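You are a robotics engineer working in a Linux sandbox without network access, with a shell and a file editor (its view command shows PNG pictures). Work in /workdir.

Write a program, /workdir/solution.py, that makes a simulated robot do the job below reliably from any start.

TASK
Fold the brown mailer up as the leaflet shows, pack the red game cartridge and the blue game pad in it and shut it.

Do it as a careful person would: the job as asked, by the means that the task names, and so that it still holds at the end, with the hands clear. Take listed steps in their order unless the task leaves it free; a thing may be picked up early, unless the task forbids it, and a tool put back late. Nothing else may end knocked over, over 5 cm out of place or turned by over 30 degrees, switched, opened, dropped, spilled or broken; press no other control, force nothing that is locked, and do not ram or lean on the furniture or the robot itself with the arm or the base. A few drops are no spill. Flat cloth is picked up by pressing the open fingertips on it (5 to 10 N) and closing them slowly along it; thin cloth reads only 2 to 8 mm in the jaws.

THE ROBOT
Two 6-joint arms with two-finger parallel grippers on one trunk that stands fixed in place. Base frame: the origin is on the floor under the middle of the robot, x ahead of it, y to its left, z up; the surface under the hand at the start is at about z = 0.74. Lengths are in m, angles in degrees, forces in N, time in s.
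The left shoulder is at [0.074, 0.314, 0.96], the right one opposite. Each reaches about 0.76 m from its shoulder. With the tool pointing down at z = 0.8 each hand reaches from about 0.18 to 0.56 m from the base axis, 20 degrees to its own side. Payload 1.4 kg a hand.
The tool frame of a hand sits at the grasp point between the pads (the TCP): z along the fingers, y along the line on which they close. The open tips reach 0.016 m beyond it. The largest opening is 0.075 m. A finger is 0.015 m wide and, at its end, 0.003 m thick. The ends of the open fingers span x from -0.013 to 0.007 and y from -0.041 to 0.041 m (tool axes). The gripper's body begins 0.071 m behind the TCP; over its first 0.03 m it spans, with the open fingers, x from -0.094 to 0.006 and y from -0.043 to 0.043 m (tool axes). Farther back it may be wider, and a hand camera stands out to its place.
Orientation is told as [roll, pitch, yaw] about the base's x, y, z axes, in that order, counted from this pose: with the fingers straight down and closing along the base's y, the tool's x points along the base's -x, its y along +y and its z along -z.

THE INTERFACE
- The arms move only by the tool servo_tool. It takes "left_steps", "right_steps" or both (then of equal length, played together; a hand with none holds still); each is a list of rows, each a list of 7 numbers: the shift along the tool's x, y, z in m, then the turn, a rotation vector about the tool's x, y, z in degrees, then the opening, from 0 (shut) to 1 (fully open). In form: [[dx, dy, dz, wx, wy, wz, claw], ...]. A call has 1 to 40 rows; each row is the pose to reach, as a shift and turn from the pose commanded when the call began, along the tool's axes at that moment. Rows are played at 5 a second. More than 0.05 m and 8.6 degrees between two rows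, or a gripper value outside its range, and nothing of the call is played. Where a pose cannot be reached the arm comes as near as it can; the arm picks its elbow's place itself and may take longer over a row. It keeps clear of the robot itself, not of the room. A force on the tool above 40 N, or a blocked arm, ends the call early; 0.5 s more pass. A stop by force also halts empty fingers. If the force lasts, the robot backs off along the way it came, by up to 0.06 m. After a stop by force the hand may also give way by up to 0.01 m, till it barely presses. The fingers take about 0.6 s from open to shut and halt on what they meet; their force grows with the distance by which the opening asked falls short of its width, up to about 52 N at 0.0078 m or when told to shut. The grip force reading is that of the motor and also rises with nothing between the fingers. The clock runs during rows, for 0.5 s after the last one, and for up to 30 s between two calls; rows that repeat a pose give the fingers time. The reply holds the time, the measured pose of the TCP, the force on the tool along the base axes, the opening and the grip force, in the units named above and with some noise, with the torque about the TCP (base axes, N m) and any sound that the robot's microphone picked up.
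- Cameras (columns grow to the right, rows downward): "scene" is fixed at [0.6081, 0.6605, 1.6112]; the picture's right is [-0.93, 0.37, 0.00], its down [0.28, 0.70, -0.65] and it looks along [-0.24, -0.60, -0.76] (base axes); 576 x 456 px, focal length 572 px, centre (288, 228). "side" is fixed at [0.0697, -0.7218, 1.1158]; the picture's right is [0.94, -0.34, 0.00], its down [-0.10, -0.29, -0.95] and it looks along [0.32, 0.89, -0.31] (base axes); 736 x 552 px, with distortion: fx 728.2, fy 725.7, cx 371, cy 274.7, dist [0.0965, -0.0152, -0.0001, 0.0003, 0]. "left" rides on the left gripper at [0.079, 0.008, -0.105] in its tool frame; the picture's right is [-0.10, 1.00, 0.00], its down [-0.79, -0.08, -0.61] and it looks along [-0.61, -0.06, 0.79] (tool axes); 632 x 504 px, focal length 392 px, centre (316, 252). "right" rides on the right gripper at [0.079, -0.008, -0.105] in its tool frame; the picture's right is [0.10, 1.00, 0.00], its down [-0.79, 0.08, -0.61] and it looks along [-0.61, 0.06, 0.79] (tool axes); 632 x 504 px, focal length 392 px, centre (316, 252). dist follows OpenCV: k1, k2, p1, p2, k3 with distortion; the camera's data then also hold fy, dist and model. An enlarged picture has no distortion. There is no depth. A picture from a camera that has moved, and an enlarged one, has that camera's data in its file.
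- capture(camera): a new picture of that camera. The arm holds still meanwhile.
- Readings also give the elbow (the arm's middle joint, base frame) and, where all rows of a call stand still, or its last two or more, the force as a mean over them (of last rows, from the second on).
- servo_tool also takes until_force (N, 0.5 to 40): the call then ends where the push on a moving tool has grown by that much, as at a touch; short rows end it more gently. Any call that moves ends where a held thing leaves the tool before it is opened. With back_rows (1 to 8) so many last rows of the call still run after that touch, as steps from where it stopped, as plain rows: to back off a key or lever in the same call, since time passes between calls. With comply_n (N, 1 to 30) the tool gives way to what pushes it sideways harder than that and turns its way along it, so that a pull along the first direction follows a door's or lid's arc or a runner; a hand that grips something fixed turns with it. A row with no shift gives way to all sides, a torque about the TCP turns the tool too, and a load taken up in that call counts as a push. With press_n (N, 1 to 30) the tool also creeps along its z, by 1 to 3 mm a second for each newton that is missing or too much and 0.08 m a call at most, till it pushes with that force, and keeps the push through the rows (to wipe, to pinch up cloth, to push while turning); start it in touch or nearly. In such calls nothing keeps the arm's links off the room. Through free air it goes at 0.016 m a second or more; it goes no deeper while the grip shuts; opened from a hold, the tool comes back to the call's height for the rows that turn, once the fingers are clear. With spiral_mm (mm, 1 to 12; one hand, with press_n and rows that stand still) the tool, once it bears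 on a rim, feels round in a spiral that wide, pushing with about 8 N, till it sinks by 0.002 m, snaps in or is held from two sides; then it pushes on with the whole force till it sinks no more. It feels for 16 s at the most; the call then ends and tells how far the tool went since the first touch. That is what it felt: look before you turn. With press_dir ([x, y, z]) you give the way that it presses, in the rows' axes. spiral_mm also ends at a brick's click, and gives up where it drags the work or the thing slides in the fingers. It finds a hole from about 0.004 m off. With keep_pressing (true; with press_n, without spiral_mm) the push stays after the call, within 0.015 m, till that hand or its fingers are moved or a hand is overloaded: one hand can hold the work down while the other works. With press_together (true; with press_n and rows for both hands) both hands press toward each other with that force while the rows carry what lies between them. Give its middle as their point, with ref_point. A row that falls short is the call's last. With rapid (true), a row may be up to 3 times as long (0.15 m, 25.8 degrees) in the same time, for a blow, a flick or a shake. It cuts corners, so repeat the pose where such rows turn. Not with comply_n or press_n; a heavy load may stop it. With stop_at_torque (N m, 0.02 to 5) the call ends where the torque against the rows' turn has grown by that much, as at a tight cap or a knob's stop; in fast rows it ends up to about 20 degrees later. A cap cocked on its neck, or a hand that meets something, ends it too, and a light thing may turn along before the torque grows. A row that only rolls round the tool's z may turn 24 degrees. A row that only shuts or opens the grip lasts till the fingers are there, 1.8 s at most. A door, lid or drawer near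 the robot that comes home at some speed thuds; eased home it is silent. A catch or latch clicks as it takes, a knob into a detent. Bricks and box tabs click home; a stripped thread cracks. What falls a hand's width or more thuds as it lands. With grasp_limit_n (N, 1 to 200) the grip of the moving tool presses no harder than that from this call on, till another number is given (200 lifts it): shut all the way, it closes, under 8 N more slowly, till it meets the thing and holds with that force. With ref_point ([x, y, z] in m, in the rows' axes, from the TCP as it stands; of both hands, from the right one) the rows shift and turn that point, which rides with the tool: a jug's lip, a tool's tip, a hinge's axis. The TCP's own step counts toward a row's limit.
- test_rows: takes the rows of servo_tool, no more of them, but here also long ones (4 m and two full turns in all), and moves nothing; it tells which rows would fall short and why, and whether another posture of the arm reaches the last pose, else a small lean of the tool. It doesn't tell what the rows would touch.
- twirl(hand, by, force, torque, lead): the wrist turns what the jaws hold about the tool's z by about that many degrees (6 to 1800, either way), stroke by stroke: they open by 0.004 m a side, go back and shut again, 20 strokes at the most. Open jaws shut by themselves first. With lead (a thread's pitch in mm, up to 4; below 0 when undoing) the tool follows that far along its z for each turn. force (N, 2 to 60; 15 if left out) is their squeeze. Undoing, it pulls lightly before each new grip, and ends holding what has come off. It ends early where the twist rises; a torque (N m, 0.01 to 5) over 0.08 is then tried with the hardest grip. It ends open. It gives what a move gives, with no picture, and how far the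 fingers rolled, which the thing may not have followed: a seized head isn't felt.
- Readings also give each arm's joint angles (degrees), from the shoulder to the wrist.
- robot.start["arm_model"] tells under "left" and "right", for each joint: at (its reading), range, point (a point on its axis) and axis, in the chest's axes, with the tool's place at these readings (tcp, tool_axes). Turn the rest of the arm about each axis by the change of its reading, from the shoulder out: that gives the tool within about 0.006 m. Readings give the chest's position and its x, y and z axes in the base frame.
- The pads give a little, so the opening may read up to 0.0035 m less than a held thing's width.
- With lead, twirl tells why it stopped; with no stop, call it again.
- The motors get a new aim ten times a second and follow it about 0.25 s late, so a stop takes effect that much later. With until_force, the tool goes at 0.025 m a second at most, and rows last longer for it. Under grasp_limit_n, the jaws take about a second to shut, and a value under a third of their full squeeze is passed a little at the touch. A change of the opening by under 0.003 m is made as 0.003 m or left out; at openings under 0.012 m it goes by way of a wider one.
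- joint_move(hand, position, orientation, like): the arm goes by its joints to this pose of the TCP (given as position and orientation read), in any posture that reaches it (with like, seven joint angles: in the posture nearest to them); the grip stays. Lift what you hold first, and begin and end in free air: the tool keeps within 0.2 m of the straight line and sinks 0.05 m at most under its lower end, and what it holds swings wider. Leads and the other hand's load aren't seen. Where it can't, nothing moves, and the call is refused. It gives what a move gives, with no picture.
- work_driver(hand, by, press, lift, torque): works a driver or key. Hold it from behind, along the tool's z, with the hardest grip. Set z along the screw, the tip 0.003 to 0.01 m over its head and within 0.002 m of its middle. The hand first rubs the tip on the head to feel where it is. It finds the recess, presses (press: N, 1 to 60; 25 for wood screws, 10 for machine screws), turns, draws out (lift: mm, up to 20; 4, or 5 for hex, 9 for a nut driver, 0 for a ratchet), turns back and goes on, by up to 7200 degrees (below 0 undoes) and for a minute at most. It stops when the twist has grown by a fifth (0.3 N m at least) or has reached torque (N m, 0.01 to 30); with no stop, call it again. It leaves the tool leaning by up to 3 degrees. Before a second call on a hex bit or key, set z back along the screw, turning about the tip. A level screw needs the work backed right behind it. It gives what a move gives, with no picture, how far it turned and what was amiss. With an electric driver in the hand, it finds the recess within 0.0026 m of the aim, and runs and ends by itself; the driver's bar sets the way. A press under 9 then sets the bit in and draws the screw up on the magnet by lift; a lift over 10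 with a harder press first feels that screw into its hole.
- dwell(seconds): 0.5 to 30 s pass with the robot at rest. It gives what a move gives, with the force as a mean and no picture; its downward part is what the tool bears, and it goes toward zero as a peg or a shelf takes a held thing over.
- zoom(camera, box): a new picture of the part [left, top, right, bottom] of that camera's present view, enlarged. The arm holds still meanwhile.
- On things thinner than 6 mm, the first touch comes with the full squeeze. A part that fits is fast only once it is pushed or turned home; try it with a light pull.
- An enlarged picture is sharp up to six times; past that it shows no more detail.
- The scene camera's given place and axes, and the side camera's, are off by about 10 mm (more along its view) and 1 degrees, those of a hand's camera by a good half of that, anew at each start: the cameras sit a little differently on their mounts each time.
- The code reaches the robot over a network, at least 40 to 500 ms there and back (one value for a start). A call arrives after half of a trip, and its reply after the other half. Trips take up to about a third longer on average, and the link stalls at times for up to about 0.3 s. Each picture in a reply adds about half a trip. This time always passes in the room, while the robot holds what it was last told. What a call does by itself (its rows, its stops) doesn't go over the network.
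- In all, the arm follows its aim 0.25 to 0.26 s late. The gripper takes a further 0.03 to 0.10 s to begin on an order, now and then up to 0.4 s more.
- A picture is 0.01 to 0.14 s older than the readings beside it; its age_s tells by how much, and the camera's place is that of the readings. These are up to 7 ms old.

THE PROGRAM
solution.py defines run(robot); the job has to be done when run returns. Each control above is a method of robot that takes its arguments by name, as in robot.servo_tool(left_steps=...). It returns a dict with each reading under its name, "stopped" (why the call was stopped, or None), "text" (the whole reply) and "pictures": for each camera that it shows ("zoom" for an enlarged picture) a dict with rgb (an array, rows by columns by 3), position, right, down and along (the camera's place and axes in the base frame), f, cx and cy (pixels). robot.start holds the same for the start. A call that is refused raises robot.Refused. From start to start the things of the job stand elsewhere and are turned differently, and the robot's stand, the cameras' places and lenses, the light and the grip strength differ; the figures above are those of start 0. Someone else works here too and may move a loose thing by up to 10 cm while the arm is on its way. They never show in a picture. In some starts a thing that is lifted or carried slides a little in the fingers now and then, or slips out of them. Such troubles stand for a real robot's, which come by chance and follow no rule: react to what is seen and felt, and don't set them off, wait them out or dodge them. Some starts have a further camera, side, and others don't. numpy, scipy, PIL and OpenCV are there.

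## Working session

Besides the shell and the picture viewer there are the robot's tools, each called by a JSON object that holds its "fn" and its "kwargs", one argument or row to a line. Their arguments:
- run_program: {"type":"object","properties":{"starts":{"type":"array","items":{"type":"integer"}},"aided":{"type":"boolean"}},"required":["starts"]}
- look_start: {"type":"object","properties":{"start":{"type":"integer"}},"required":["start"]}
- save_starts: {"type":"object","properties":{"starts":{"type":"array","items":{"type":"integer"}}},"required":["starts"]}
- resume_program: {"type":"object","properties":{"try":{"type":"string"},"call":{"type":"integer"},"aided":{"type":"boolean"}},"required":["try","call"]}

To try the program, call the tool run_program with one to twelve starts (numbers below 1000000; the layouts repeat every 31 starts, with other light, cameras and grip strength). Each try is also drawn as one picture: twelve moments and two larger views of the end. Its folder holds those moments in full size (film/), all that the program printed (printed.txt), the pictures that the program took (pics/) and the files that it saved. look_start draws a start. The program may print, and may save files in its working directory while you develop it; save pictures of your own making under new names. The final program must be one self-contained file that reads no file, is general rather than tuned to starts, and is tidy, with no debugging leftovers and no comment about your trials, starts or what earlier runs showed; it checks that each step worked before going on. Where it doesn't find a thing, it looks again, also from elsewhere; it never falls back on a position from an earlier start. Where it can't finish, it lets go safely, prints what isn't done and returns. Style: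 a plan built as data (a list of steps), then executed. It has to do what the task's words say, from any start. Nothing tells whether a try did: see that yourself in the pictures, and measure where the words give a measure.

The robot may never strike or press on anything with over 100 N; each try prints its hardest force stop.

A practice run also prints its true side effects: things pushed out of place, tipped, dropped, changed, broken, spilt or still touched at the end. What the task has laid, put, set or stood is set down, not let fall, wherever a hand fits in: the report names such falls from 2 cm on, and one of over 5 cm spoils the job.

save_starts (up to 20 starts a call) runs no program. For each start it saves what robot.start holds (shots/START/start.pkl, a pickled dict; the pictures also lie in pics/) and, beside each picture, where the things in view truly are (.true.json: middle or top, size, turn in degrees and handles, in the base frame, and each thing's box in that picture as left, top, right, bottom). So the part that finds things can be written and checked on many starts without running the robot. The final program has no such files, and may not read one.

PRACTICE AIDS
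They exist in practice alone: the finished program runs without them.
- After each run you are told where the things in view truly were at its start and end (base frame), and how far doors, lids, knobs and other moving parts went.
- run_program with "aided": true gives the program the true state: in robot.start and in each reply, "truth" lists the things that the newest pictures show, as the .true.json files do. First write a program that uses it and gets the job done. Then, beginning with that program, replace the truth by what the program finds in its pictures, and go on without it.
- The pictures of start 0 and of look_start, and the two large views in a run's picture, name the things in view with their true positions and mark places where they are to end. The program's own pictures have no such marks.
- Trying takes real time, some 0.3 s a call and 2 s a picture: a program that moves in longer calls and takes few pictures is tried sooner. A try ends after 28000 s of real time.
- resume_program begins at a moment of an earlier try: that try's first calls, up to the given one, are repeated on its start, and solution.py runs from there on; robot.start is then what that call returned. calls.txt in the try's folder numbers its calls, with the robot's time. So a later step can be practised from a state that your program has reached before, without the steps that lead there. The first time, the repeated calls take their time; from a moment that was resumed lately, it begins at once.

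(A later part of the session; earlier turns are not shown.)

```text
truly, parts that move: brown mailer left lid wing turns from 90 (shut) to 0 (open) degrees: 0 at the start, 0 to 158.3 on the way, 93.3 at the end; brown mailer left back ear turns from 90 (shut) to 0 (open) degrees: 0 at the start, -11.6 to 142.4 on the way, 89.4 at the end; brown mailer lid turns from 90 (shut) to 0 (open) degrees: -0 at the start, -5.8 to 91.5 on the way, 91.5 at the end; brown mailer right lid wing turns from 90 (shut) to 0 (open) degrees: 0 at the start, 0 to 161.4 on the way, 95.1 at the end; brown mailer right back ear turns from 90 (shut) to 0 (open) degrees: 0 at the start, 0 to 139.9 on the way, 89.4 at the end; brown mailer tuck flap turns from 90 (shut) to 0 (open) degrees: -0 at the start, -0 to 126 on the way, 88.1 at the end; brown mailer back wall turns from 90 (shut) to 0 (open) degrees: -0 at the start, -0.1 to 129 on the way, 91.3 at the end; brown mailer right inner wall turns from 90 (shut) to 0 (open) degrees: -0 at the start, -0.1 to 108.3 on the way, 88.7 at the end
The mailer is folded, packed and shut.

start 163: the program ran to its end; ended at 1186 s after 523 calls; force stops 0; side effects: none; picture: runs/070_start163/film.png
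truly, at the start (base frame, m): brown mailer middle [0.386, -0.126, 0.741], turned -73.0 degrees; red game cartridge middle [0.391, 0.191, 0.748], turned 139.0 degrees; brown mailer inside top [0.389, -0.125, 0.743], turned -73.0 degrees; blue game pad middle [0.445, -0.384, 0.748], turned 74.0 degrees; brown mailer left inner wall middle [0.333, 0.042, 0.741], turned to -0.0 degrees (shut 90.0, open 0.0); brown mailer left wall top middle [0.342, 0.012, 0.741], turned to -0.0 degrees (shut 90.0, open 0.0); brown mailer left front ear middle [0.282, -0.052, 0.741], turned to -0.0 degrees (shut 90.0, open 0.0); brown mailer left outer wall middle [0.352, -0.018, 0.741], turned to -0.0 degrees (shut 90.0, open 0.0); brown mailer left back ear middle [0.428, -0.006, 0.741], turned to 0.0 degrees (shut 90.0, open 0.0); brown mailer front wall middle [0.312, -0.149, 0.741], turned to 0.0 degrees (shut 90.0, open 0.0); brown mailer back wall middle [0.46, -0.102, 0.741], turned to -0.0 degrees (shut 90.0, open 0.0); brown mailer left lid wing middle [0.505, 0.009, 0.741], turned to 0.0 degrees (shut 90.0, open 0.0); brown mailer lid middle [0.533, -0.079, 0.741], turned to -0.0 degrees (shut 90.0, open 0.0); brown mailer right front ear middle [0.343, -0.245, 0.741], turned to -0.0 degrees (shut 90.0, open 0.0); brown mailer right outer wall middle [0.419, -0.233, 0.741], turned to -0.0 degrees (shut 90.0, open 0.0); brown mailer right back ear middle [0.489, -0.199, 0.741], turned to 0.0 degrees (shut 90.0, open 0.0)
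truly, at the end (base frame, m): brown mailer middle [0.396, -0.002, 0.741], turned -87.0 degrees; red game cartridge middle [0.409, -0.008, 0.751], turned 1.0 degrees; brown mailer inside top [0.4, -0.001, 0.743], turned -87.0 degrees; blue game pad middle [0.398, 0.0, 0.767], turned -177.0 degrees; brown mailer left wall top middle [0.393, 0.079, 0.799], turned to 94.3 degrees (shut 90.0, open 0.0); brown mailer right wall top middle [0.4, -0.082, 0.799], turned to 93.2 degrees (shut 90.0, open 0.0); brown mailer left front ear middle [0.365, 0.077, 0.769], turned to 89.4 degrees (shut 90.0, open 0.0); brown mailer left outer wall middle [0.393, 0.082, 0.771], turned to 89.5 degrees (shut 90.0, open 0.0); brown mailer right front ear middle [0.372, -0.083, 0.769], turned to 89.4 degrees (shut 90.0, open 0.0); brown mailer left inner wall middle [0.393, 0.075, 0.771], turned to 84.9 degrees (shut 90.0, open 0.0); brown mailer right outer wall middle [0.4, -0.085, 0.771], turned to 89.5 degrees (shut 90.0, open 0.0); brown mailer left lid wing middle [0.395, 0.067, 0.776], turned to 99.6 degrees (shut 90.0, open 0.0); brown mailer left back ear middle [0.42, 0.08, 0.769], turned to 89.4 degrees (shut 90.0, open 0.0); brown mailer right inner wall middle [0.4, -0.078, 0.771], turned to 86.1 degrees (shut 90.0, open 0.0); brown mailer right lid wing middle [0.401, -0.071, 0.776], turned to 96.4 degrees (shut 90.0, open 0.0); brown mailer right back ear middle [0.427, -0.08, 0.769], turned to 89.4 degrees (shut 90.0, open 0.0)
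truly, parts that move: brown mailer left inner wall turns from 90 (shut) to 0 (open) degrees: -0 at the start, -0 to 105.8 on the way, 84.9 at the end; brown mailer left wall top turns from 90 (shut) to 0 (open) degrees: -0 at the start, -0 to 99.2 on the way, 94.3 at the end; brown mailer left front ear turns from 90 (shut) to 0 (open) degrees: -0 at the start, -46.4 to 155.7 on the way, 89.4 at the end; brown mailer left outer wall turns from 90 (shut) to 0 (open) degrees: -0 at the start, -0 to 90.4 on the way, 89.5 at the end; brown mailer left back ear turns from 90 (shut) to 0 (open) degrees: 0 at the start, -10.7 to 150 on the way, 89.4 at the end; brown mailer front wall turns from 90 (shut) to 0 (open) degrees: 0 at the start, 0 to 153.1 on the way, 89.1 at the end; brown mailer back wall turns from 90 (shut) to 0 (open) degrees: -0 at the start, -0.1 to 129.1 on the way, 91.3 at the end; brown mailer left lid wing turns from 90 (shut) to 0 (open) degrees: 0 at the start, -0.1 to 168.4 on the way, 99.6 at the end
The mailer is folded, packed and shut.

start 164: the program ran to its end; ended at 1099 s after 471 calls; force stops 0; side effects: none; picture: runs/070_start164/film.png
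truly, at the start (base frame, m): brown mailer middle [0.484, 0.06, 0.741], turned -160.0 degrees; red game cartridge middle [0.34, 0.315, 0.748], turned 34.0 degrees; brown mailer inside top [0.486, 0.056, 0.743], turned -160.0 degrees; blue game pad middle [0.467, -0.308, 0.748], turned -4.0 degrees; brown mailer right front ear middle [0.363, 0.098, 0.741], turned to -0.0 degrees (shut 90.0, open 0.0); brown mailer right inner wall middle [0.318, 0.0, 0.741], turned to -0.0 degrees (shut 90.0, open 0.0); brown mailer right back ear middle [0.415, -0.046, 0.741], turned to 0.0 degrees (shut 90.0, open 0.0); brown mailer front wall middle [0.458, 0.133, 0.741], turned to 0.0 degrees (shut 90.0, open 0.0); brown mailer right wall top middle [0.348, 0.011, 0.741], turned to -0.0 degrees (shut 90.0, open 0.0); brown mailer right lid wing middle [0.449, -0.117, 0.741], turned to 0.0 degrees (shut 90.0, open 0.0); brown mailer right outer wall middle [0.379, 0.022, 0.741], turned to -0.0 degrees (shut 90.0, open 0.0); brown mailer left front ear middle [0.554, 0.166, 0.741], turned to -0.0 degrees (shut 90.0, open 0.0); brown mailer back wall middle [0.511, -0.014, 0.741], turned to -0.0 degrees (shut 90.0, open 0.0); brown mailer lid middle [0.536, -0.086, 0.741], turned to -0.0 degrees (shut 90.0, open 0.0); brown mailer tuck flap middle [0.561, -0.154, 0.741], turned to -0.0 degrees (shut 90.0, open 0.0); brown mailer left outer wall middle [0.59, 0.098, 0.741], turned to -0.0 degrees (shut 90.0, open 0.0)
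truly, at the end (base frame, m): brown mailer middle [0.393, 0.01, 0.741], turned -86.0 degrees; red game cartridge middle [0.404, 0.005, 0.751], turned 3.0 degrees; brown mailer inside top [0.397, 0.01, 0.743], turned -86.0 degrees; blue game pad middle [0.393, 0.01, 0.767], turned 5.0 degrees; brown mailer left wall top middle [0.388, 0.09, 0.8], turned to 86.0 degrees (shut 90.0, open 0.0); brown mailer right wall top middle [0.398, -0.07, 0.799], turned to 90.6 degrees (shut 90.0, open 0.0); brown mailer right front ear middle [0.37, -0.072, 0.769], turned to 89.4 degrees (shut 90.0, open 0.0); brown mailer left front ear middle [0.36, 0.088, 0.769], turned to 89.4 degrees (shut 90.0, open 0.0); brown mailer left outer wall middle [0.388, 0.093, 0.771], turned to 89.5 degrees (shut 90.0, open 0.0); brown mailer right outer wall middle [0.398, -0.073, 0.771], turned to 89.5 degrees (shut 90.0, open 0.0); brown mailer left inner wall middle [0.388, 0.086, 0.772], turned to 93.3 degrees (shut 90.0, open 0.0); brown mailer right inner wall middle [0.398, -0.066, 0.771], turned to 88.7 degrees (shut 90.0, open 0.0); brown mailer right lid wing middle [0.399, -0.06, 0.776], turned to 93.7 degrees (shut 90.0, open 0.0); brown mailer left lid wing middle [0.39, 0.079, 0.776], turned to 99.0 degrees (shut 90.0, open 0.0); brown mailer left back ear middle [0.415, 0.092, 0.769], turned to 89.4 degrees (shut 90.0, open 0.0); brown mailer right back ear middle [0.425, -0.068, 0.769], turned to 89.4 degrees (shut 90.0, open 0.0)
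truly, parts that move: brown mailer right front ear turns from 90 (shut) to 0 (open) degrees: -0 at the start, -48.5 to 150.4 on the way, 89.4 at the end; brown mailer right inner wall turns from 90 (shut) to 0 (open) degrees: -0 at the start, -0 to 110.9 on the way, 88.7 at the end; brown mailer right back ear turns from 90 (shut) to 0 (open) degrees: 0 at the start, 0 to 149.4 on the way, 89.4 at the end; brown mailer front wall turns from 90 (shut) to 0 (open) degrees: 0 at the start, 0 to 153.7 on the way, 89.1 at the end; brown mailer right wall top turns from 90 (shut) to 0 (open) degrees: -0 at the start, -0 to 99.3 on the way, 90.6 at the end; brown mailer right lid wing turns from 90 (shut) to 0 (open) degrees: 0 at the start, -0.1 to 158.7 on the way, 93.7 at the end; brown mailer right outer wall turns from 90 (shut) to 0 (open) degrees: -0 at the start, -0 to 90.4 on the way, 89.5 at the end; brown mailer left front ear turns from 90 (shut) to 0 (open) degrees: -0 at the start, -48.5 to 148.9 on the way, 89.4 at the end
The mailer is folded, packed and shut.

start 165: the program ran to its end; ended at 1194 s after 473 calls; force stops 0; side effects: none; picture: runs/070_start165/film.png
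truly, at the start (base frame, m): brown mailer middle [0.366, 0.061, 0.741], turned -113.0 degrees; red game cartridge middle [0.536, 0.424, 0.748], turned -152.0 degrees; brown mailer inside top [0.37, 0.059, 0.743], turned -113.0 degrees; blue game pad middle [0.47, -0.206, 0.748], turned -80.0 degrees; brown mailer left front ear middle [0.335, 0.184, 0.741], turned to -0.0 degrees (shut 90.0, open 0.0); brown mailer left outer wall middle [0.41, 0.165, 0.741], turned to -0.0 degrees (shut 90.0, open 0.0); brown mailer left wall top middle [0.423, 0.194, 0.741], turned to -0.0 degrees (shut 90.0, open 0.0); brown mailer left inner wall middle [0.435, 0.223, 0.741], turned to -0.0 degrees (shut 90.0, open 0.0); brown mailer front wall middle [0.295, 0.091, 0.741], turned to 0.0 degrees (shut 90.0, open 0.0); brown mailer right wall top middle [0.31, -0.072, 0.741], turned to -0.0 degrees (shut 90.0, open 0.0); brown mailer right inner wall middle [0.297, -0.101, 0.741], turned to -0.0 degrees (shut 90.0, open 0.0); brown mailer right outer wall middle [0.322, -0.043, 0.741], turned to -0.0 degrees (shut 90.0, open 0.0); brown mailer right front ear middle [0.256, -0.002, 0.741], turned to -0.0 degrees (shut 90.0, open 0.0); brown mailer left back ear middle [0.476, 0.124, 0.741], turned to 0.0 degrees (shut 90.0, open 0.0); brown mailer right back ear middle [0.397, -0.062, 0.741], turned to 0.0 degrees (shut 90.0, open 0.0); brown mailer back wall middle [0.438, 0.03, 0.741], turned to -0.0 degrees (shut 90.0, open 0.0)
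truly, at the end (base frame, m): brown mailer middle [0.388, 0.007, 0.741], turned -83.0 degrees; red game cartridge middle [0.399, 0.005, 0.751], turned -174.0 degrees; brown mailer inside top [0.392, 0.008, 0.743], turned -83.0 degrees; blue game pad middle [0.385, 0.006, 0.767], turned 7.0 degrees; brown mailer left wall top middle [0.379, 0.087, 0.799], turned to 93.2 degrees (shut 90.0, open 0.0); brown mailer right wall top middle [0.398, -0.072, 0.8], turned to 88.9 degrees (shut 90.0, open 0.0); brown mailer right front ear middle [0.37, -0.076, 0.769], turned to 89.4 degrees (shut 90.0, open 0.0); brown mailer left outer wall middle [0.378, 0.09, 0.771], turned to 89.5 degrees (shut 90.0, open 0.0); brown mailer left front ear middle [0.351, 0.083, 0.769], turned to 89.4 degrees (shut 90.0, open 0.0); brown mailer right outer wall middle [0.398, -0.076, 0.771], turned to 89.5 degrees (shut 90.0, open 0.0); brown mailer left inner wall middle [0.379, 0.083, 0.771], turned to 86.1 degrees (shut 90.0, open 0.0); brown mailer left lid wing middle [0.381, 0.077, 0.776], turned to 96.8 degrees (shut 90.0, open 0.0); brown mailer right inner wall middle [0.398, -0.069, 0.771], turned to 90.3 degrees (shut 90.0, open 0.0); brown mailer left back ear middle [0.406, 0.09, 0.769], turned to 89.4 degrees (shut 90.0, open 0.0); brown mailer right lid wing middle [0.398, -0.063, 0.776], turned to 94.0 degrees (shut 90.0, open 0.0); brown mailer right back ear middle [0.425, -0.069, 0.769], turned to 89.4 degrees (shut 90.0, open 0.0)
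truly, parts that move: brown mailer left front ear turns from 90 (shut) to 0 (open) degrees: -0 at the start, -46.9 to 144.9 on the way, 89.4 at the end; brown mailer left outer wall turns from 90 (shut) to 0 (open) degrees: -0 at the start, -0 to 90.4 on the way, 89.5 at the end; brown mailer left wall top turns from 90 (shut) to 0 (open) degrees: -0 at the start, -0 to 99.1 on the way, 93.2 at the end; brown mailer left inner wall turns from 90 (shut) to 0 (open) degrees: -0 at the start, -0 to 110.8 on the way, 86.1 at the end; brown mailer front wall turns from 90 (shut) to 0 (open) degrees: 0 at the start, 0 to 153.2 on the way, 89.1 at the end; brown mailer right wall top turns from 90 (shut) to 0 (open) degrees: -0 at the start, -0 to 99.5 on the way, 88.9 at the end; brown mailer right inner wall turns from 90 (shut) to 0 (open) degrees: -0 at the start, -0 to 110.3 on the way, 90.3 at the end; brown mailer right outer wall turns from 90 (shut) to 0 (open) degrees: -0 at the start, -0 to 90.4 on the way, 89.5 at the end
The mailer is folded, packed and shut.

start 166: the program ran to its end; ended at 1304 s after 602 calls; force stops 0; side effects: none; picture: runs/070_start166/film.png
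truly, at the start (base frame, m): brown mailer middle [0.517, -0.023, 0.741], turned 129.0 degrees; red game cartridge middle [0.653, 0.237, 0.748], turned -9.0 degrees; brown mailer inside top [0.514, -0.025, 0.743], turned 129.0 degrees; blue game pad middle [0.764, -0.232, 0.748], turned -73.0 degrees; brown mailer left lid wing middle [0.456, -0.192, 0.741], turned to 0.0 degrees (shut 90.0, open 0.0); brown mailer tuck flap middle [0.341, -0.166, 0.741], turned to -0.0 degrees (shut 90.0, open 0.0); folded yellow t-shirt middle [0.686, 0.725, 0.771], turned -89.0 degrees; folded yellow t-shirt middle [0.678, 0.716, 0.75], turned -91.0 degrees
truly, at the end (base frame, m): brown mailer middle [0.422, 0.002, 0.741], turned -90.0 degrees; red game cartridge middle [0.432, -0.005, 0.751], turned 180.0 degrees; brown mailer inside top [0.426, 0.002, 0.743], turned -90.0 degrees; blue game pad middle [0.422, 0.001, 0.767], turned 2.0 degrees; brown mailer left wall top middle [0.422, 0.082, 0.799], turned to 91.9 degrees (shut 90.0, open 0.0); brown mailer left front ear middle [0.394, 0.082, 0.769], turned to 89.4 degrees (shut 90.0, open 0.0); brown mailer right wall top middle [0.421, -0.079, 0.799], turned to 90.5 degrees (shut 90.0, open 0.0); brown mailer left outer wall middle [0.422, 0.085, 0.771], turned to 89.5 degrees (shut 90.0, open 0.0); brown mailer right front ear middle [0.393, -0.078, 0.769], turned to 89.4 degrees (shut 90.0, open 0.0); brown mailer left inner wall middle [0.422, 0.078, 0.771], turned to 87.4 degrees (shut 90.0, open 0.0); brown mailer left lid wing middle [0.423, 0.073, 0.776], turned to 91.8 degrees (shut 90.0, open 0.0); brown mailer right outer wall middle [0.421, -0.082, 0.771], turned to 89.5 degrees (shut 90.0, open 0.0);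 brown mailer left back ear middle [0.449, 0.082, 0.769], turned to 89.4 degrees (shut 90.0, open 0.0); brown mailer right inner wall middle [0.421, -0.075, 0.771], turned to 88.8 degrees (shut 90.0, open 0.0); brown mailer right lid wing middle [0.423, -0.069, 0.776], turned to 92.7 degrees (shut 90.0, open 0.0); brown mailer right back ear middle [0.448, -0.079, 0.769], turned to 89.4 degrees (shut 90.0, open 0.0)
truly, parts that move: brown mailer left lid wing turns from 90 (shut) to 0 (open) degrees: 0 at the start, 0 to 155.5 on the way, 91.8 at the end; brown mailer tuck flap turns from 90 (shut) to 0 (open) degrees: -0 at the start, -0 to 126.7 on the way, 88.1 at the end; brown mailer right inner wall turns from 90 (shut) to 0 (open) degrees: 0 at the start, -0.1 to 103.2 on the way, 88.8 at the end; brown mailer right wall top turns from 90 (shut) to 0 (open) degrees: -0 at the start, -0 to 99.5 on the way, 90.5 at the end; brown mailer right outer wall turns from 90 (shut) to 0 (open) degrees: -0 at the start, -1.5 to 90.4 on the way, 89.5 at the end; brown mailer right front ear turns from 90 (shut) to 0 (open) degrees: -0 at the start, -47 to 150.1 on the way, 89.4 at the end; brown mailer right back ear turns from 90 (shut) to 0 (open) degrees: 0 at the start, 0 to 139.8 on the way, 89.4 at the end; brown mailer right lid wing turns from 90 (shut) to 0 (open) degrees: 0 at the start, 0 to 157.2 on the way, 92.7 at the end
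clear the cartridge away: the fingers came down on the red game cartridge
clear the cartridge away: the red game cartridge is not in the fingers
pack the pad: the blue game pad is not in the fingers
The mailer is folded, packed and shut.

start 167: the program ran to its end; ended at 1206 s after 519 calls; force stops 0; side effects: none; picture: runs/070_start167/film.png
truly, at the start (base frame, m): brown mailer middle [0.408, -0.032, 0.741], turned -56.0 degrees; red game cartridge middle [0.471, 0.296, 0.748], turned -180.0 degrees; brown mailer inside top [0.411, -0.029, 0.743], turned -56.0 degrees; blue game pad middle [0.378, -0.27, 0.748], turned 61.0 degrees; brown mailer front wall middle [0.344, -0.075, 0.741], turned to 0.0 degrees (shut 90.0, open 0.0); brown mailer right front ear middle [0.402, -0.158, 0.741], turned to -0.0 degrees (shut 90.0, open 0.0); brown mailer left front ear middle [0.287, 0.009, 0.741], turned to -0.0 degrees (shut 90.0, open 0.0); brown mailer right outer wall middle [0.471, -0.125, 0.741], turned to -0.0 degrees (shut 90.0, open 0.0); brown mailer left outer wall middle [0.344, 0.061, 0.741], turned to -0.0 degrees (shut 90.0, open 0.0); brown mailer right wall top middle [0.489, -0.151, 0.741], turned to -0.0 degrees (shut 90.0, open 0.0); brown mailer left wall top middle [0.326, 0.088, 0.741], turned to -0.0 degrees (shut 90.0, open 0.0); brown mailer back wall middle [0.472, 0.012, 0.741], turned to -0.0 degrees (shut 90.0, open 0.0); brown mailer right inner wall middle [0.507, -0.177, 0.741], turned to -0.0 degrees (shut 90.0, open 0.0); brown mailer right back ear middle [0.528, -0.072, 0.741], turned to 0.0 degrees (shut 90.0, open 0.0); brown mailer left inner wall middle [0.308, 0.114, 0.741], turned to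 -0.0 degrees (shut 90.0, open 0.0); brown mailer left back ear middle [0.414, 0.095, 0.741], turned to 0.0 degrees (shut 90.0, open 0.0)
truly, at the end (base frame, m): brown mailer middle [0.391, -0.008, 0.741], turned -87.0 degrees; red game cartridge middle [0.402, -0.013, 0.751], turned 2.0 degrees; brown mailer inside top [0.395, -0.008, 0.743], turned -87.0 degrees; blue game pad middle [0.39, -0.007, 0.767], turned -176.0 degrees; brown mailer right wall top middle [0.395, -0.089, 0.8], turned to 87.3 degrees (shut 90.0, open 0.0); brown mailer right front ear middle [0.367, -0.09, 0.769], turned to 89.4 degrees (shut 90.0, open 0.0); brown mailer left wall top middle [0.387, 0.072, 0.8], turned to 89.4 degrees (shut 90.0, open 0.0); brown mailer right outer wall middle [0.395, -0.092, 0.771], turned to 89.5 degrees (shut 90.0, open 0.0); brown mailer left front ear middle [0.359, 0.07, 0.769], turned to 89.4 degrees (shut 90.0, open 0.0); brown mailer right inner wall middle [0.395, -0.085, 0.772], turned to 92.0 degrees (shut 90.0, open 0.0); brown mailer left outer wall middle [0.387, 0.075, 0.771], turned to 89.5 degrees (shut 90.0, open 0.0); brown mailer right lid wing middle [0.395, -0.076, 0.777], turned to 100.5 degrees (shut 90.0, open 0.0); brown mailer left inner wall middle [0.387, 0.068, 0.771], turned to 89.9 degrees (shut 90.0, open 0.0); brown mailer left lid wing middle [0.389, 0.062, 0.776], turned to 95.1 degrees (shut 90.0, open 0.0); brown mailer right back ear middle [0.422, -0.087, 0.769], turned to 89.4 degrees (shut 90.0, open 0.0); brown mailer left back ear middle [0.414, 0.073, 0.769], turned to 89.4 degrees (shut 90.0, open 0.0)
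truly, parts that move: brown mailer front wall turns from 90 (shut) to 0 (open) degrees: 0 at the start, 0 to 152.8 on the way, 89.1 at the end; brown mailer right front ear turns from 90 (shut) to 0 (open) degrees: -0 at the start, -45.3 to 149.1 on the way, 89.4 at the end; brown mailer left front ear turns from 90 (shut) to 0 (open) degrees: -0 at the start, -45.3 to 145.7 on the way, 89.4 at the end; brown mailer right outer wall turns from 90 (shut) to 0 (open) degrees: -0 at the start, -0 to 90.4 on the way, 89.5 at the end; brown mailer left outer wall turns from 90 (shut) to 0 (open) degrees: -0 at the start, -1.7 to 90.4 on the way, 89.5 at the end; brown mailer right wall top turns from 90 (shut) to 0 (open) degrees: -0 at the start, -0 to 98.9 on the way, 87.3 at the end; brown mailer left wall top turns from 90 (shut) to 0 (open) degrees: -0 at the start, -0 to 99.2 on the way, 89.4 at the end; brown mailer back wall turns from 90 (shut) to 0 (open) degrees: -0 at the start, -0.1 to 127.4 on the way, 91.3 at the end
clear the pad away: the blue game pad is not in the fingers
The mailer is folded, packed and shut.

start 168: the program ran to its end; ended at 1060 s after 504 calls; force stops 0; side effects: none; picture: runs/070_start168/film.png
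truly, at the start (base frame, m): brown mailer middle [0.485, 0.096, 0.741], turned -84.0 degrees; red game cartridge middle [0.525, 0.375, 0.748], turned -49.0 degrees; brown mailer inside top [0.489, 0.097, 0.743], turned -84.0 degrees; blue game pad middle [0.413, -0.267, 0.748], turned 118.0 degrees; brown mailer right front ear middle [0.42, -0.012, 0.741], turned to -0.0 degrees (shut 90.0, open 0.0); brown mailer right inner wall middle [0.504, -0.079, 0.741], turned to -0.0 degrees (shut 90.0, open 0.0); brown mailer right wall top middle [0.5, -0.048, 0.741], turned to -0.0 degrees (shut 90.0, open 0.0); brown mailer right outer wall middle [0.497, -0.016, 0.741], turned to -0.0 degrees (shut 90.0, open 0.0); brown mailer front wall middle [0.408, 0.088, 0.741], turned to 0.0 degrees (shut 90.0, open 0.0); brown mailer right back ear middle [0.572, 0.004, 0.741], turned to 0.0 degrees (shut 90.0, open 0.0); brown mailer left front ear middle [0.398, 0.189, 0.741], turned to -0.0 degrees (shut 90.0, open 0.0); brown mailer back wall middle [0.563, 0.104, 0.741], turned to -0.0 degrees (shut 90.0, open 0.0); brown mailer left inner wall middle [0.467, 0.272, 0.741], turned to -0.0 degrees (shut 90.0, open 0.0); brown mailer left outer wall middle [0.473, 0.208, 0.741], turned to -0.0 degrees (shut 90.0, open 0.0); brown mailer right lid wing middle [0.649, 0.02, 0.741], turned to 0.0 degrees (shut 90.0, open 0.0); brown mailer left wall top middle [0.47, 0.24, 0.741], turned to -0.0 degrees (shut 90.0, open 0.0)
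truly, at the end (base frame, m): brown mailer middle [0.379, -0.003, 0.741], turned -88.0 degrees; red game cartridge middle [0.39, -0.011, 0.751], turned -179.0 degrees; brown mailer inside top [0.383, -0.003, 0.743], turned -88.0 degrees; blue game pad middle [0.379, -0.002, 0.767], turned -177.0 degrees; brown mailer left wall top middle [0.377, 0.077, 0.8], turned to 85.4 degrees (shut 90.0, open 0.0); brown mailer right wall top middle [0.382, -0.083, 0.8], turned to 88.4 degrees (shut 90.0, open 0.0); brown mailer left front ear middle [0.349, 0.077, 0.769], turned to 89.4 degrees (shut 90.0, open 0.0); brown mailer left outer wall middle [0.377, 0.081, 0.771], turned to 89.5 degrees (shut 90.0, open 0.0); brown mailer right front ear middle [0.353, -0.084, 0.769], turned to 89.4 degrees (shut 90.0, open 0.0); brown mailer left inner wall middle [0.377, 0.074, 0.772], turned to 93.9 degrees (shut 90.0, open 0.0); brown mailer right outer wall middle [0.382, -0.086, 0.771], turned to 89.5 degrees (shut 90.0, open 0.0); brown mailer left lid wing middle [0.379, 0.068, 0.776], turned to 92.3 degrees (shut 90.0, open 0.0); brown mailer left back ear middle [0.404, 0.078, 0.769], turned to 89.4 degrees (shut 90.0, open 0.0); brown mailer right inner wall middle [0.381, -0.079, 0.772], turned to 90.9 degrees (shut 90.0, open 0.0); brown mailer right lid wing middle [0.383, -0.073, 0.776], turned to 95.9 degrees (shut 90.0, open 0.0); brown mailer right back ear middle [0.409, -0.082, 0.769], turned to 89.4 degrees (shut 90.0, open 0.0)
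truly, parts that move: brown mailer right front ear turns from 90 (shut) to 0 (open) degrees: -0 at the start, -46.7 to 149.5 on the way, 89.4 at the end; brown mailer right inner wall turns from 90 (shut) to 0 (open) degrees: -0 at the start, -0.1 to 104.5 on the way, 90.9 at the end; brown mailer right wall top turns from 90 (shut) to 0 (open) degrees: -0 at the start, -0 to 99.2 on the way, 88.4 at the end; brown mailer right outer wall turns from 90 (shut) to 0 (open) degrees: -0 at the start, -0 to 90.4 on the way, 89.5 at the end; brown mailer front wall turns from 90 (shut) to 0 (open) degrees: 0 at the start, 0 to 153.2 on the way, 89.1 at the end; brown mailer right back ear turns from 90 (shut) to 0 (open) degrees: 0 at the start, 0 to 140.6 on the way, 89.4 at the end; brown mailer left front ear turns from 90 (shut) to 0 (open) degrees: -0 at the start, -46.7 to 150.3 on the way, 89.4 at the end; brown mailer back wall turns from 90 (shut) to 0 (open) degrees: -0 at the start, -0.1 to 128.9 on the way, 91.3 at the end
The mailer is folded, packed and shut.

start 169: the program ran to its end; ended at 1205 s after 512 calls; force stops 0; side effects: none; picture: runs/070_start169/film.png
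truly, at the start (base frame, m): brown mailer middle [0.462, -0.084, 0.741], turned 61.0 degrees; red game cartridge middle [0.561, 0.222, 0.748], turned 108.0 degrees; brown mailer inside top [0.459, -0.082, 0.743], turned 61.0 degrees; blue game pad middle [0.631, -0.135, 0.748], turned -43.0 degrees; brown mailer left back ear middle [0.346, -0.135, 0.741], turned to 0.0 degrees (shut 90.0, open 0.0); brown mailer left lid wing middle [0.282, -0.09, 0.741], turned to 0.0 degrees (shut 90.0, open 0.0); brown mailer left outer wall middle [0.408, -0.182, 0.741], turned to -0.0 degrees (shut 90.0, open 0.0); brown mailer back wall middle [0.394, -0.046, 0.741], turned to -0.0 degrees (shut 90.0, open 0.0); brown mailer lid middle [0.327, -0.009, 0.741], turned to -0.0 degrees (shut 90.0, open 0.0); brown mailer left wall top middle [0.392, -0.211, 0.741], turned to -0.0 degrees (shut 90.0, open 0.0); brown mailer left inner wall middle [0.377, -0.238, 0.741], turned to -0.0 degrees (shut 90.0, open 0.0); brown mailer tuck flap middle [0.264, 0.026, 0.741], turned to -0.0 degrees (shut 90.0, open 0.0); brown mailer left front ear middle [0.48, -0.21, 0.741], turned to -0.0 degrees (shut 90.0, open 0.0); brown mailer right lid wing middle [0.372, 0.072, 0.741], turned to 0.0 degrees (shut 90.0, open 0.0); brown mailer right back ear middle [0.444, 0.042, 0.741], turned to 0.0 degrees (shut 90.0, open 0.0); brown mailer front wall middle [0.53, -0.122, 0.741], turned to 0.0 degrees (shut 90.0, open 0.0)
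truly, at the end (base frame, m): brown mailer middle [0.393, -0.004, 0.741], turned -89.0 degrees; red game cartridge middle [0.404, -0.013, 0.751], turned 1.0 degrees; brown mailer inside top [0.397, -0.004, 0.743], turned -89.0 degrees; blue game pad middle [0.395, -0.004, 0.767], turned 1.0 degrees; brown mailer left wall top middle [0.392, 0.077, 0.8], turned to 88.2 degrees (shut 90.0, open 0.0); brown mailer right wall top middle [0.394, -0.084, 0.8], turned to 86.7 degrees (shut 90.0, open 0.0); brown mailer left front ear middle [0.364, 0.076, 0.769], turned to 89.4 degrees (shut 90.0, open 0.0); brown mailer left outer wall middle [0.392, 0.08, 0.771], turned to 89.5 degrees (shut 90.0, open 0.0); brown mailer right front ear middle [0.366, -0.084, 0.769], turned to 89.4 degrees (shut 90.0, open 0.0); brown mailer right outer wall middle [0.394, -0.087, 0.771], turned to 89.5 degrees (shut 90.0, open 0.0); brown mailer left inner wall middle [0.392, 0.073, 0.772], turned to 91.1 degrees (shut 90.0, open 0.0); brown mailer right inner wall middle [0.394, -0.08, 0.772], turned to 92.5 degrees (shut 90.0, open 0.0); brown mailer left lid wing middle [0.393, 0.065, 0.776], turned to 98.8 degrees (shut 90.0, open 0.0); brown mailer left back ear middle [0.419, 0.077, 0.769], turned to 89.4 degrees (shut 90.0, open 0.0); brown mailer right lid wing middle [0.395, -0.072, 0.776], turned to 99.7 degrees (shut 90.0, open 0.0); brown mailer right back ear middle [0.421, -0.083, 0.769], turned to 89.4 degrees (shut 90.0, open 0.0)
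truly, parts that move: brown mailer left back ear turns from 90 (shut) to 0 (open) degrees: 0 at the start, -7.7 to 139.6 on the way, 89.4 at the end; brown mailer left lid wing turns from 90 (shut) to 0 (open) degrees: 0 at the start, 0 to 167.1 on the way, 98.8 at the end; brown mailer left outer wall turns from 90 (shut) to 0 (open) degrees: -0 at the start, -0.9 to 90.1 on the way, 89.5 at the end; brown mailer back wall turns from 90 (shut) to 0 (open) degrees: -0 at the start, -0.1 to 129.3 on the way, 91.3 at the end; brown mailer lid turns from 90 (shut) to 0 (open) degrees: -0 at the start, -6.5 to 91.5 on the way, 91.5 at the end; brown mailer left wall top turns from 90 (shut) to 0 (open) degrees: -0 at the start, -0 to 98.8 on the way, 88.2 at the end; brown mailer left inner wall turns from 90 (shut) to 0 (open) degrees: -0 at the start, -0 to 110 on the way, 91.1 at the end; brown mailer tuck flap turns from 90 (shut) to 0 (open) degrees: -0 at the start, -0 to 116.3 on the way, 88.1 at the end
The mailer is folded, packed and shut.

start 170: the program ran to its end; ended at 1112 s after 518 calls; force stops 1, the hardest at 40 N; side effects: none; picture: runs/070_start170/film.png
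truly, at the start (base frame, m): brown mailer middle [0.458, 0.041, 0.741], turned -47.0 degrees; red game cartridge middle [0.392, 0.278, 0.748], turned -147.0 degrees; brown mailer inside top [0.461, 0.043, 0.743], turned -47.0 degrees; blue game pad middle [0.337, -0.156, 0.748], turned 176.0 degrees; brown mailer left inner wall middle [0.337, 0.169, 0.741], turned to -0.0 degrees (shut 90.0, open 0.0); brown mailer left wall top middle [0.359, 0.146, 0.741], turned to -0.0 degrees (shut 90.0, open 0.0); brown mailer left outer wall middle [0.381, 0.122, 0.741], turned to -0.0 degrees (shut 90.0, open 0.0); brown mailer left back ear middle [0.444, 0.167, 0.741], turned to 0.0 degrees (shut 90.0, open 0.0); brown mailer left front ear middle [0.333, 0.062, 0.741], turned to -0.0 degrees (shut 90.0, open 0.0); brown mailer left lid wing middle [0.507, 0.214, 0.741], turned to 0.0 degrees (shut 90.0, open 0.0); brown mailer back wall middle [0.515, 0.094, 0.741], turned to -0.0 degrees (shut 90.0, open 0.0); brown mailer front wall middle [0.402, -0.013, 0.741], turned to 0.0 degrees (shut 90.0, open 0.0); brown mailer lid middle [0.571, 0.147, 0.741], turned to -0.0 degrees (shut 90.0, open 0.0); brown mailer tuck flap middle [0.623, 0.196, 0.741], turned to -0.0 degrees (shut 90.0, open 0.0); brown mailer right back ear middle [0.583, 0.02, 0.741], turned to 0.0 degrees (shut 90.0, open 0.0); brown mailer right outer wall middle [0.536, -0.041, 0.741], turned to -0.0 degrees (shut 90.0, open 0.0)
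truly, at the end (base frame, m): brown mailer middle [0.404, -0.006, 0.741], turned -87.0 degrees; red game cartridge middle [0.413, -0.011, 0.751], turned -177.0 degrees; brown mailer inside top [0.408, -0.006, 0.743], turned -87.0 degrees; blue game pad middle [0.401, -0.005, 0.767], turned -175.0 degrees; brown mailer left wall top middle [0.399, 0.074, 0.8], turned to 85.6 degrees (shut 90.0, open 0.0); brown mailer right wall top middle [0.408, -0.086, 0.799], turned to 92.7 degrees (shut 90.0, open 0.0); brown mailer left front ear middle [0.371, 0.073, 0.769], turned to 89.4 degrees (shut 90.0, open 0.0); brown mailer left outer wall middle [0.399, 0.077, 0.771], turned to 89.5 degrees (shut 90.0, open 0.0); brown mailer right front ear middle [0.38, -0.087, 0.769], turned to 89.4 degrees (shut 90.0, open 0.0); brown mailer left inner wall middle [0.4, 0.07, 0.772], turned to 93.6 degrees (shut 90.0, open 0.0); brown mailer right outer wall middle [0.408, -0.089, 0.771], turned to 89.5 degrees (shut 90.0, open 0.0); brown mailer left lid wing middle [0.401, 0.063, 0.776], turned to 98.3 degrees (shut 90.0, open 0.0); brown mailer left back ear middle [0.426, 0.075, 0.769], turned to 89.4 degrees (shut 90.0, open 0.0); brown mailer right inner wall middle [0.408, -0.082, 0.771], turned to 86.6 degrees (shut 90.0, open 0.0); brown mailer right lid wing middle [0.409, -0.077, 0.776], turned to 92.8 degrees (shut 90.0, open 0.0); brown mailer right back ear middle [0.435, -0.085, 0.769], turned to 89.4 degrees (shut 90.0, open 0.0)
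truly, parts that move: brown mailer left inner wall turns from 90 (shut) to 0 (open) degrees: -0 at the start, -0.1 to 110.8 on the way, 93.6 at the end; brown mailer left wall top turns from 90 (shut) to 0 (open) degrees: -0 at the start, -0.1 to 99.1 on the way, 85.6 at the end; brown mailer left outer wall turns from 90 (shut) to 0 (open) degrees: -0 at the start, -0 to 90.4 on the way, 89.5 at the end; brown mailer left back ear turns from 90 (shut) to 0 (open) degrees: 0 at the start, -10.5 to 153.6 on the way, 89.4 at the end; brown mailer left front ear turns from 90 (shut) to 0 (open) degrees: -0 at the start, -44.6 to 151.7 on the way, 89.4 at the end; brown mailer left lid wing turns from 90 (shut) to 0 (open) degrees: 0 at the start, -0.4 to 166.7 on the way, 98.3 at the end; brown mailer back wall turns from 90 (shut) to 0 (open) degrees: -0 at the start, -0.1 to 128.5 on the way, 91.3 at the end; brown mailer front wall turns from 90 (shut) to 0 (open) degrees: 0 at the start, 0 to 152.6 on the way, 89.1 at the end
clear the cartridge away: the red game cartridge is not in the fingers
lay the blank across: stopped in row 27 (left hand): the force on the tool passed its limit at 40 N (the readings are from after the stop)
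The mailer is folded, packed and shut.

start 171: the program ran to its end; ended at 1080 s after 500 calls; force stops 0; side effects: none; picture: runs/070_start171/film.png
truly, at the start (base frame, m): brown mailer middle [0.404, 0.109, 0.741], turned 165.0 degrees; red game cartridge middle [0.362, 0.393, 0.748], turned 32.0 degrees; brown mailer inside top [0.403, 0.105, 0.743], turned 165.0 degrees; blue game pad middle [0.325, -0.186, 0.748], turned 12.0 degrees; brown mailer right lid wing middle [0.273, -0.016, 0.741], turned to 0.0 degrees (shut 90.0, open 0.0); brown mailer tuck flap middle [0.344, -0.11, 0.741], turned to -0.0 degrees (shut 90.0, open 0.0); brown mailer lid middle [0.363, -0.04, 0.741], turned to -0.0 degrees (shut 90.0, open 0.0); brown mailer right wall top middle [0.264, 0.147, 0.741], turned to -0.0 degrees (shut 90.0, open 0.0); brown mailer right outer wall middle [0.295, 0.138, 0.741], turned to -0.0 degrees (shut 90.0, open 0.0); brown mailer right inner wall middle [0.234, 0.155, 0.741], turned to -0.0 degrees (shut 90.0, open 0.0); brown mailer right front ear middle [0.326, 0.209, 0.741], turned to -0.0 degrees (shut 90.0, open 0.0); brown mailer right back ear middle [0.286, 0.062, 0.741], turned to 0.0 degrees (shut 90.0, open 0.0); brown mailer back wall middle [0.383, 0.033, 0.741], turned to -0.0 degrees (shut 90.0, open 0.0); brown mailer front wall middle [0.424, 0.183, 0.741], turned to 0.0 degrees (shut 90.0, open 0.0); brown mailer left lid wing middle [0.453, -0.065, 0.741], turned to 0.0 degrees (shut 90.0, open 0.0); brown mailer left back ear middle [0.481, 0.008, 0.741], turned to 0.0 degrees (shut 90.0, open 0.0)
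truly, at the end (base frame, m): brown mailer middle [0.391, 0.01, 0.741], turned -89.0 degrees; red game cartridge middle [0.402, 0.004, 0.751], turned 1.0 degrees; brown mailer inside top [0.395, 0.01, 0.743], turned -89.0 degrees; blue game pad middle [0.39, 0.011, 0.767], turned 3.0 degrees; brown mailer left wall top middle [0.39, 0.09, 0.8], turned to 86.1 degrees (shut 90.0, open 0.0); brown mailer right wall top middle [0.391, -0.071, 0.799], turned to 92.9 degrees (shut 90.0, open 0.0); brown mailer left front ear middle [0.362, 0.089, 0.769], turned to 89.4 degrees (shut 90.0, open 0.0); brown mailer right front ear middle [0.363, -0.071, 0.769], turned to 89.4 degrees (shut 90.0, open 0.0); brown mailer left outer wall middle [0.39, 0.093, 0.771], turned to 89.5 degrees (shut 90.0, open 0.0); brown mailer right outer wall middle [0.392, -0.074, 0.771], turned to 89.5 degrees (shut 90.0, open 0.0); brown mailer left inner wall middle [0.39, 0.086, 0.772], turned to 93.1 degrees (shut 90.0, open 0.0); brown mailer right inner wall middle [0.391, -0.067, 0.771], turned to 86.4 degrees (shut 90.0, open 0.0); brown mailer left lid wing middle [0.391, 0.079, 0.776], turned to 96.8 degrees (shut 90.0, open 0.0); brown mailer right lid wing middle [0.393, -0.06, 0.776], turned to 96.2 degrees (shut 90.0, open 0.0); brown mailer left back ear middle [0.417, 0.09, 0.769], turned to 89.4 degrees (shut 90.0, open 0.0); brown mailer right back ear middle [0.419, -0.07, 0.769], turned to 89.4 degrees (shut 90.0, open 0.0)
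truly, parts that move: brown mailer right lid wing turns from 90 (shut) to 0 (open) degrees: 0 at the start, 0 to 163.2 on the way, 96.2 at the end; brown mailer tuck flap turns from 90 (shut) to 0 (open) degrees: -0 at the start, -0 to 126.8 on the way, 88.1 at the end; brown mailer lid turns from 90 (shut) to 0 (open) degrees: -0 at the start, -6.6 to 91.5 on the way, 91.5 at the end; brown mailer right wall top turns from 90 (shut) to 0 (open) degrees: -0 at the start, -0 to 99.3 on the way, 92.9 at the end; brown mailer right outer wall turns from 90 (shut) to 0 (open) degrees: -0 at the start, -0 to 90.4 on the way, 89.5 at the end; brown mailer right inner wall turns from 90 (shut) to 0 (open) degrees: -0 at the start, -0 to 111.8 on the way, 86.4 at the end; brown mailer right front ear turns from 90 (shut) to 0 (open) degrees: -0 at the start, -47.7 to 145.4 on the way, 89.4 at the end; brown mailer right back ear turns from 90 (shut) to 0 (open) degrees: 0 at the start, 0 to 140.1 on the way, 89.4 at the end
pack the cartridge: the red game cartridge is not in the fingers
The mailer is folded, packed and shut.
```

```bash
cd /workdir && ls runs/070_start160 runs/070_start160/film | head -40; grep -n -i "stop" runs/070_start16[01]/calls.txt runs/070_start170/calls.txt | cut -c1-300 | head -20; head -5 runs/070_start160/calls.txt | cut -c1-300
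```

```text
runs/070_start160:
calls.txt
film
film.png
pics
printed.txt
solution.py

runs/070_start160/film:
00_0s.png
01_34s.png
02_82s.png
03_122s.png
04_175s.png
05_247s.png
06_385s.png
07_539s.png
08_673s.png
09_796s.png
10_988s.png
11_1136s.png
1 2.4 s servo_tool
2 4.6 s servo_tool
3 6.7 s servo_tool
4 6.8 s capture
5 9.2 s servo_tool
```

View /workdir/runs/070_start160/film.png

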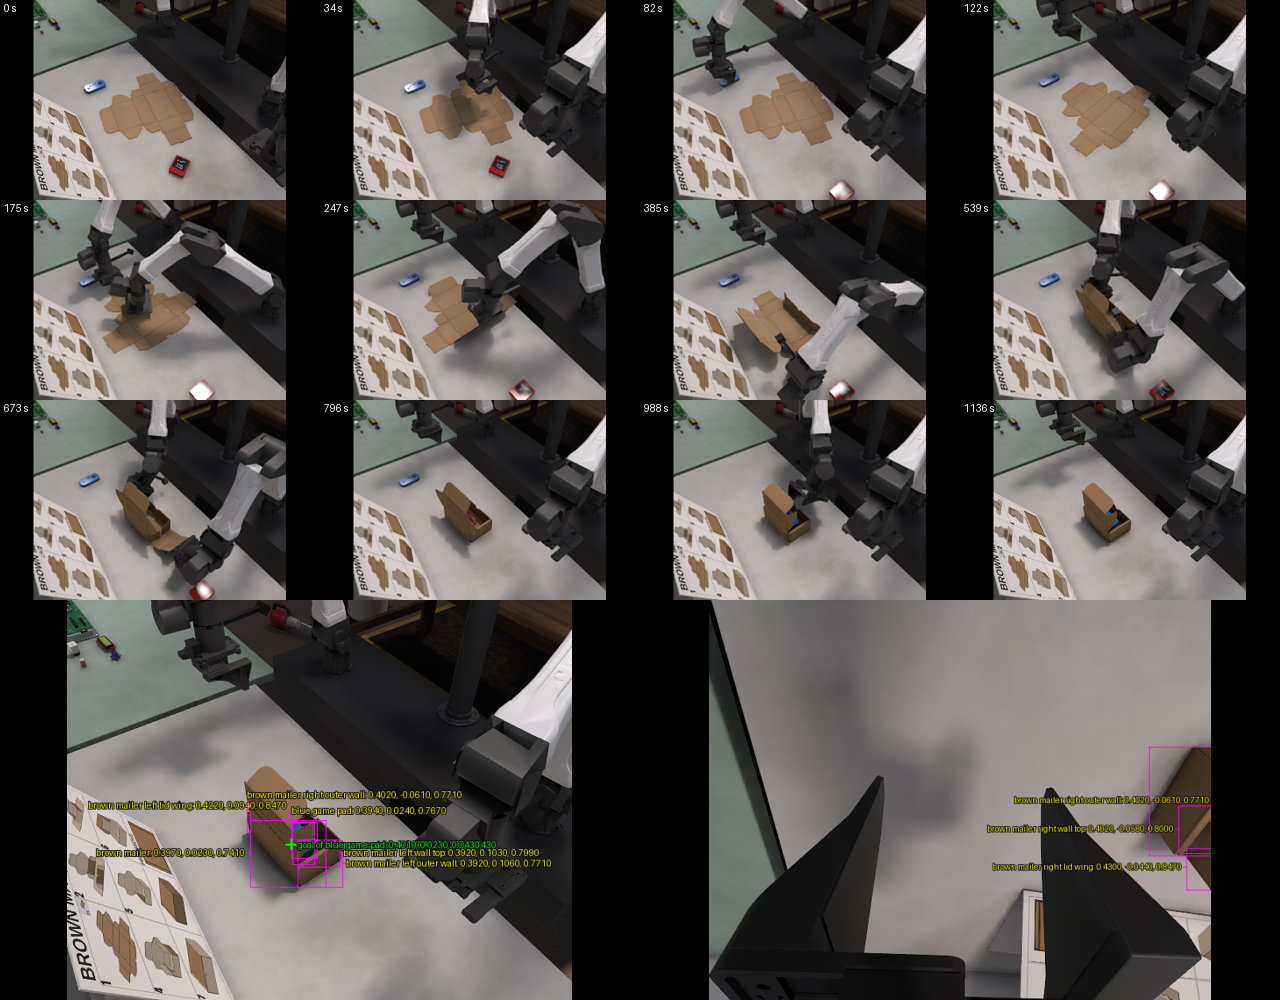

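```bash
cd /workdir && cat dev/dry2.py; grep -h "edge" runs/*_start{5,36,67,98,129}/log.txt 2>/dev/null | cut -c1-160; tail -22 runs/070_start160/calls.txt | tr '\n' ';'; ls runs/070_start160/pics | head -8; ls runs/070_start160/pics | wc -l
```

```text
"""dry2.py starts...: the whole plan on a kinematic stand-in"""
import sys; sys.path[:0]=['/workdir/src','/workdir/dev']
from xq import *
from builtins import print
import io, contextlib, traceback
class Dry:
    Refused=RuntimeError
    def __init__(s,start):
        s.start=dict(pickle.load(open(f'/workdir/shots/{start}/start.pkl','rb'))); s.t=0; s.pics=s.start['pictures']
        s.cmd={h:read_pose(s.start,h) for h in HANDS}; s.op={h:75. for h in HANDS}; s.start.update(s.reply())
    def reply(s):
        r=dict(stopped=None,text='click',time_s=round(s.t,1),pictures=s.pics)
        for h in HANDS:
            m=s.cmd[h]@DOWN
            r.update({h+'_position':m[:3,3]/1000,h+'_orientation':Rotation.from_matrix(m[:3,:3]).as_euler('xyz',degrees=True),h+'_contact_force':[0,0,0],h+'_ft_torque':[0,0,0],h+'_opening':max(s.op[h],4.5)/1000,h+'_gripper_force':0})
        return r
    def servo_tool(s,**kw):
        for h in HANDS:
            if h+'_steps' in kw:
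                rows=kw[h+'_steps']; n=len(rows); last=np.eye(4)
                for r in rows:
                    m=motion(np.multiply(r[:6],(1e3,1e3,1e3,1,1,1))); d=twist(inverse(last)@m); last=m
                    assert norm(d[:3])<=50 and norm(d[3:])<=8.6,d
                s.cmd[h]=s.cmd[h]@m; s.op[h]=rows[-1][6]*75
        s.t+=n/5+0.8; return s.reply()
    def dwell(s,seconds): s.t+=seconds; return s.reply()
    def capture(s,camera): s.t+=.5; return s.reply()
def truths(n):
    T={}
    for c in ('left','right','scene'):
        T.update({t['name']:t for t in json.load(open(f'/workdir/shots/{n}/pics/000_{c}.true.json'))['things']})
    return T
EDGE={11:390,27:345,4:320,17:320,24:320}
class Blind(Worker):
    def note(j,*a): pass
    def view(j,camera):
        j.hands.snap(camera); j.pics+=1
        class V:
            def table_edge(v): return j.E
            def find_mailer(v,*a): return j.M
            def find_item(v,item): return j.places.get(item,j.I[item]) if item not in j.moved else j.moved[item]
        return V()
    def glance(j,h,doubtful=()):
        j.view(h); j.belief.cov[:22,:22]=np.eye(22)*.3; return .9
    def carry(j,item,*s,**o): j.hands.go(item.hand,*s,**o)
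    def set_down(j,item,pose,lead,opening):
        super().set_down(item,pose,lead,opening); j.moved[item]=pose@inverse(j.heldp)
    def pick(j,item,where,way):
        j.heldp=super().pick(item,where,way); j.log.append(f'{item.name[:3]}{way}'); return j.heldp
    def check_packed(j,item): j.overlook(item.hand,j.spot(0,-10,20),230)
def trial(n,edge=None,yaw=None,until=99):
    T=truths(n); j=Blind(Dry(n)); t=T['brown mailer']; j.pics=0; j.log=[]; j.moved={}
    j.E=edge or EDGE.get(n,165); j.M=np.array([t['centre'][0]*1000,t['centre'][1]*1000,t['yaw'] if yaw is None else yaw])
    j.I={i:lying(T[i.name]['centre'][0]*1000,T[i.name]['centre'][1]*1000,T[i.name]['yaw']+90) if i.name in T else lying(420,330*SIDE[i.hand],0) for i in (CARTRIDGE,PAD)}
    t0=time.process_time(); bad=[]
    for k,step in enumerate(PLAN[:until]):
        try: j.leeway=99; j.attempt(step)
        except Trouble as e:
            fr=[f.name for f in traceback.extract_tb(e.__traceback__)][2:5]; bad.append(f'{k} {step.name}: {e} {fr}')
            if k<4: break
            j.hold=None; j.hands.robot.cmd={h:standing_by(h) for h in HANDS}; j.hands.reply=j.hands.robot.reply(); j.hands.sent=dict(j.hands.robot.cmd)
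    print(n,j.M,f't={j.hands.robot.t:.0f} pics={j.pics} cpu={time.process_time()-t0:.0f}',j.log,{i.name[:3]:m[:2,3].round() for i,m in j.moved.items()} if until<9 else '',*['\n    '+b for b in bad],flush=True)
    return j
if __name__=='__main__':
    for n in sys.argv[2:] or range(31): trial(int(n),until=int(sys.argv[1]))
== 0 find the mailer ck21 t=42 cpu=7 [ 294.  -28. -103.]  edge 165.0
== 4 lift the flap's edge ck110 t=193 cpu=17 [ 367.   17. -177.] fla 29 
== 0 find the mailer ck21 t=42 cpu=7 [ 294.  -28. -103.]  edge 165.0
== 0 find the mailer ck21 t=40 cpu=5 [ 294.  -28. -103.]  edge 165.0
== 0 find the mailer ck19 t=42 cpu=6 [ 294.  -28. -103.]  edge 165.0
== 4 lift the flap's edge ck116 t=219 cpu=17 [ 368.   17. -176.] fla 28 
495 1066.2 s servo_tool;496 1067.2 s servo_tool;497 1067.3 s capture;498 1077.8 s servo_tool;499 1077.9 s capture;500 1089.8 s servo_tool;501 1093.3 s servo_tool;502 1093.4 s capture;503 1099.4 s servo_tool;504 1099.6 s capture;505 1101.9 s servo_tool;506 1102.0 s capture;507 1109.9 s servo_tool;508 1111.0 s servo_tool;509 1112.0 s servo_tool;510 1113.0 s servo_tool;511 1113.1 s capture;512 1114.8 s servo_tool;513 1114.9 s capture;514 1125.3 s servo_tool;515 1125.4 s capture;516 1135.8 s servo_tool;000_left.json
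000_left.png
000_right.json
000_right.png
000_scene.json
000_scene.png
000_side.json
000_side.png
184
```

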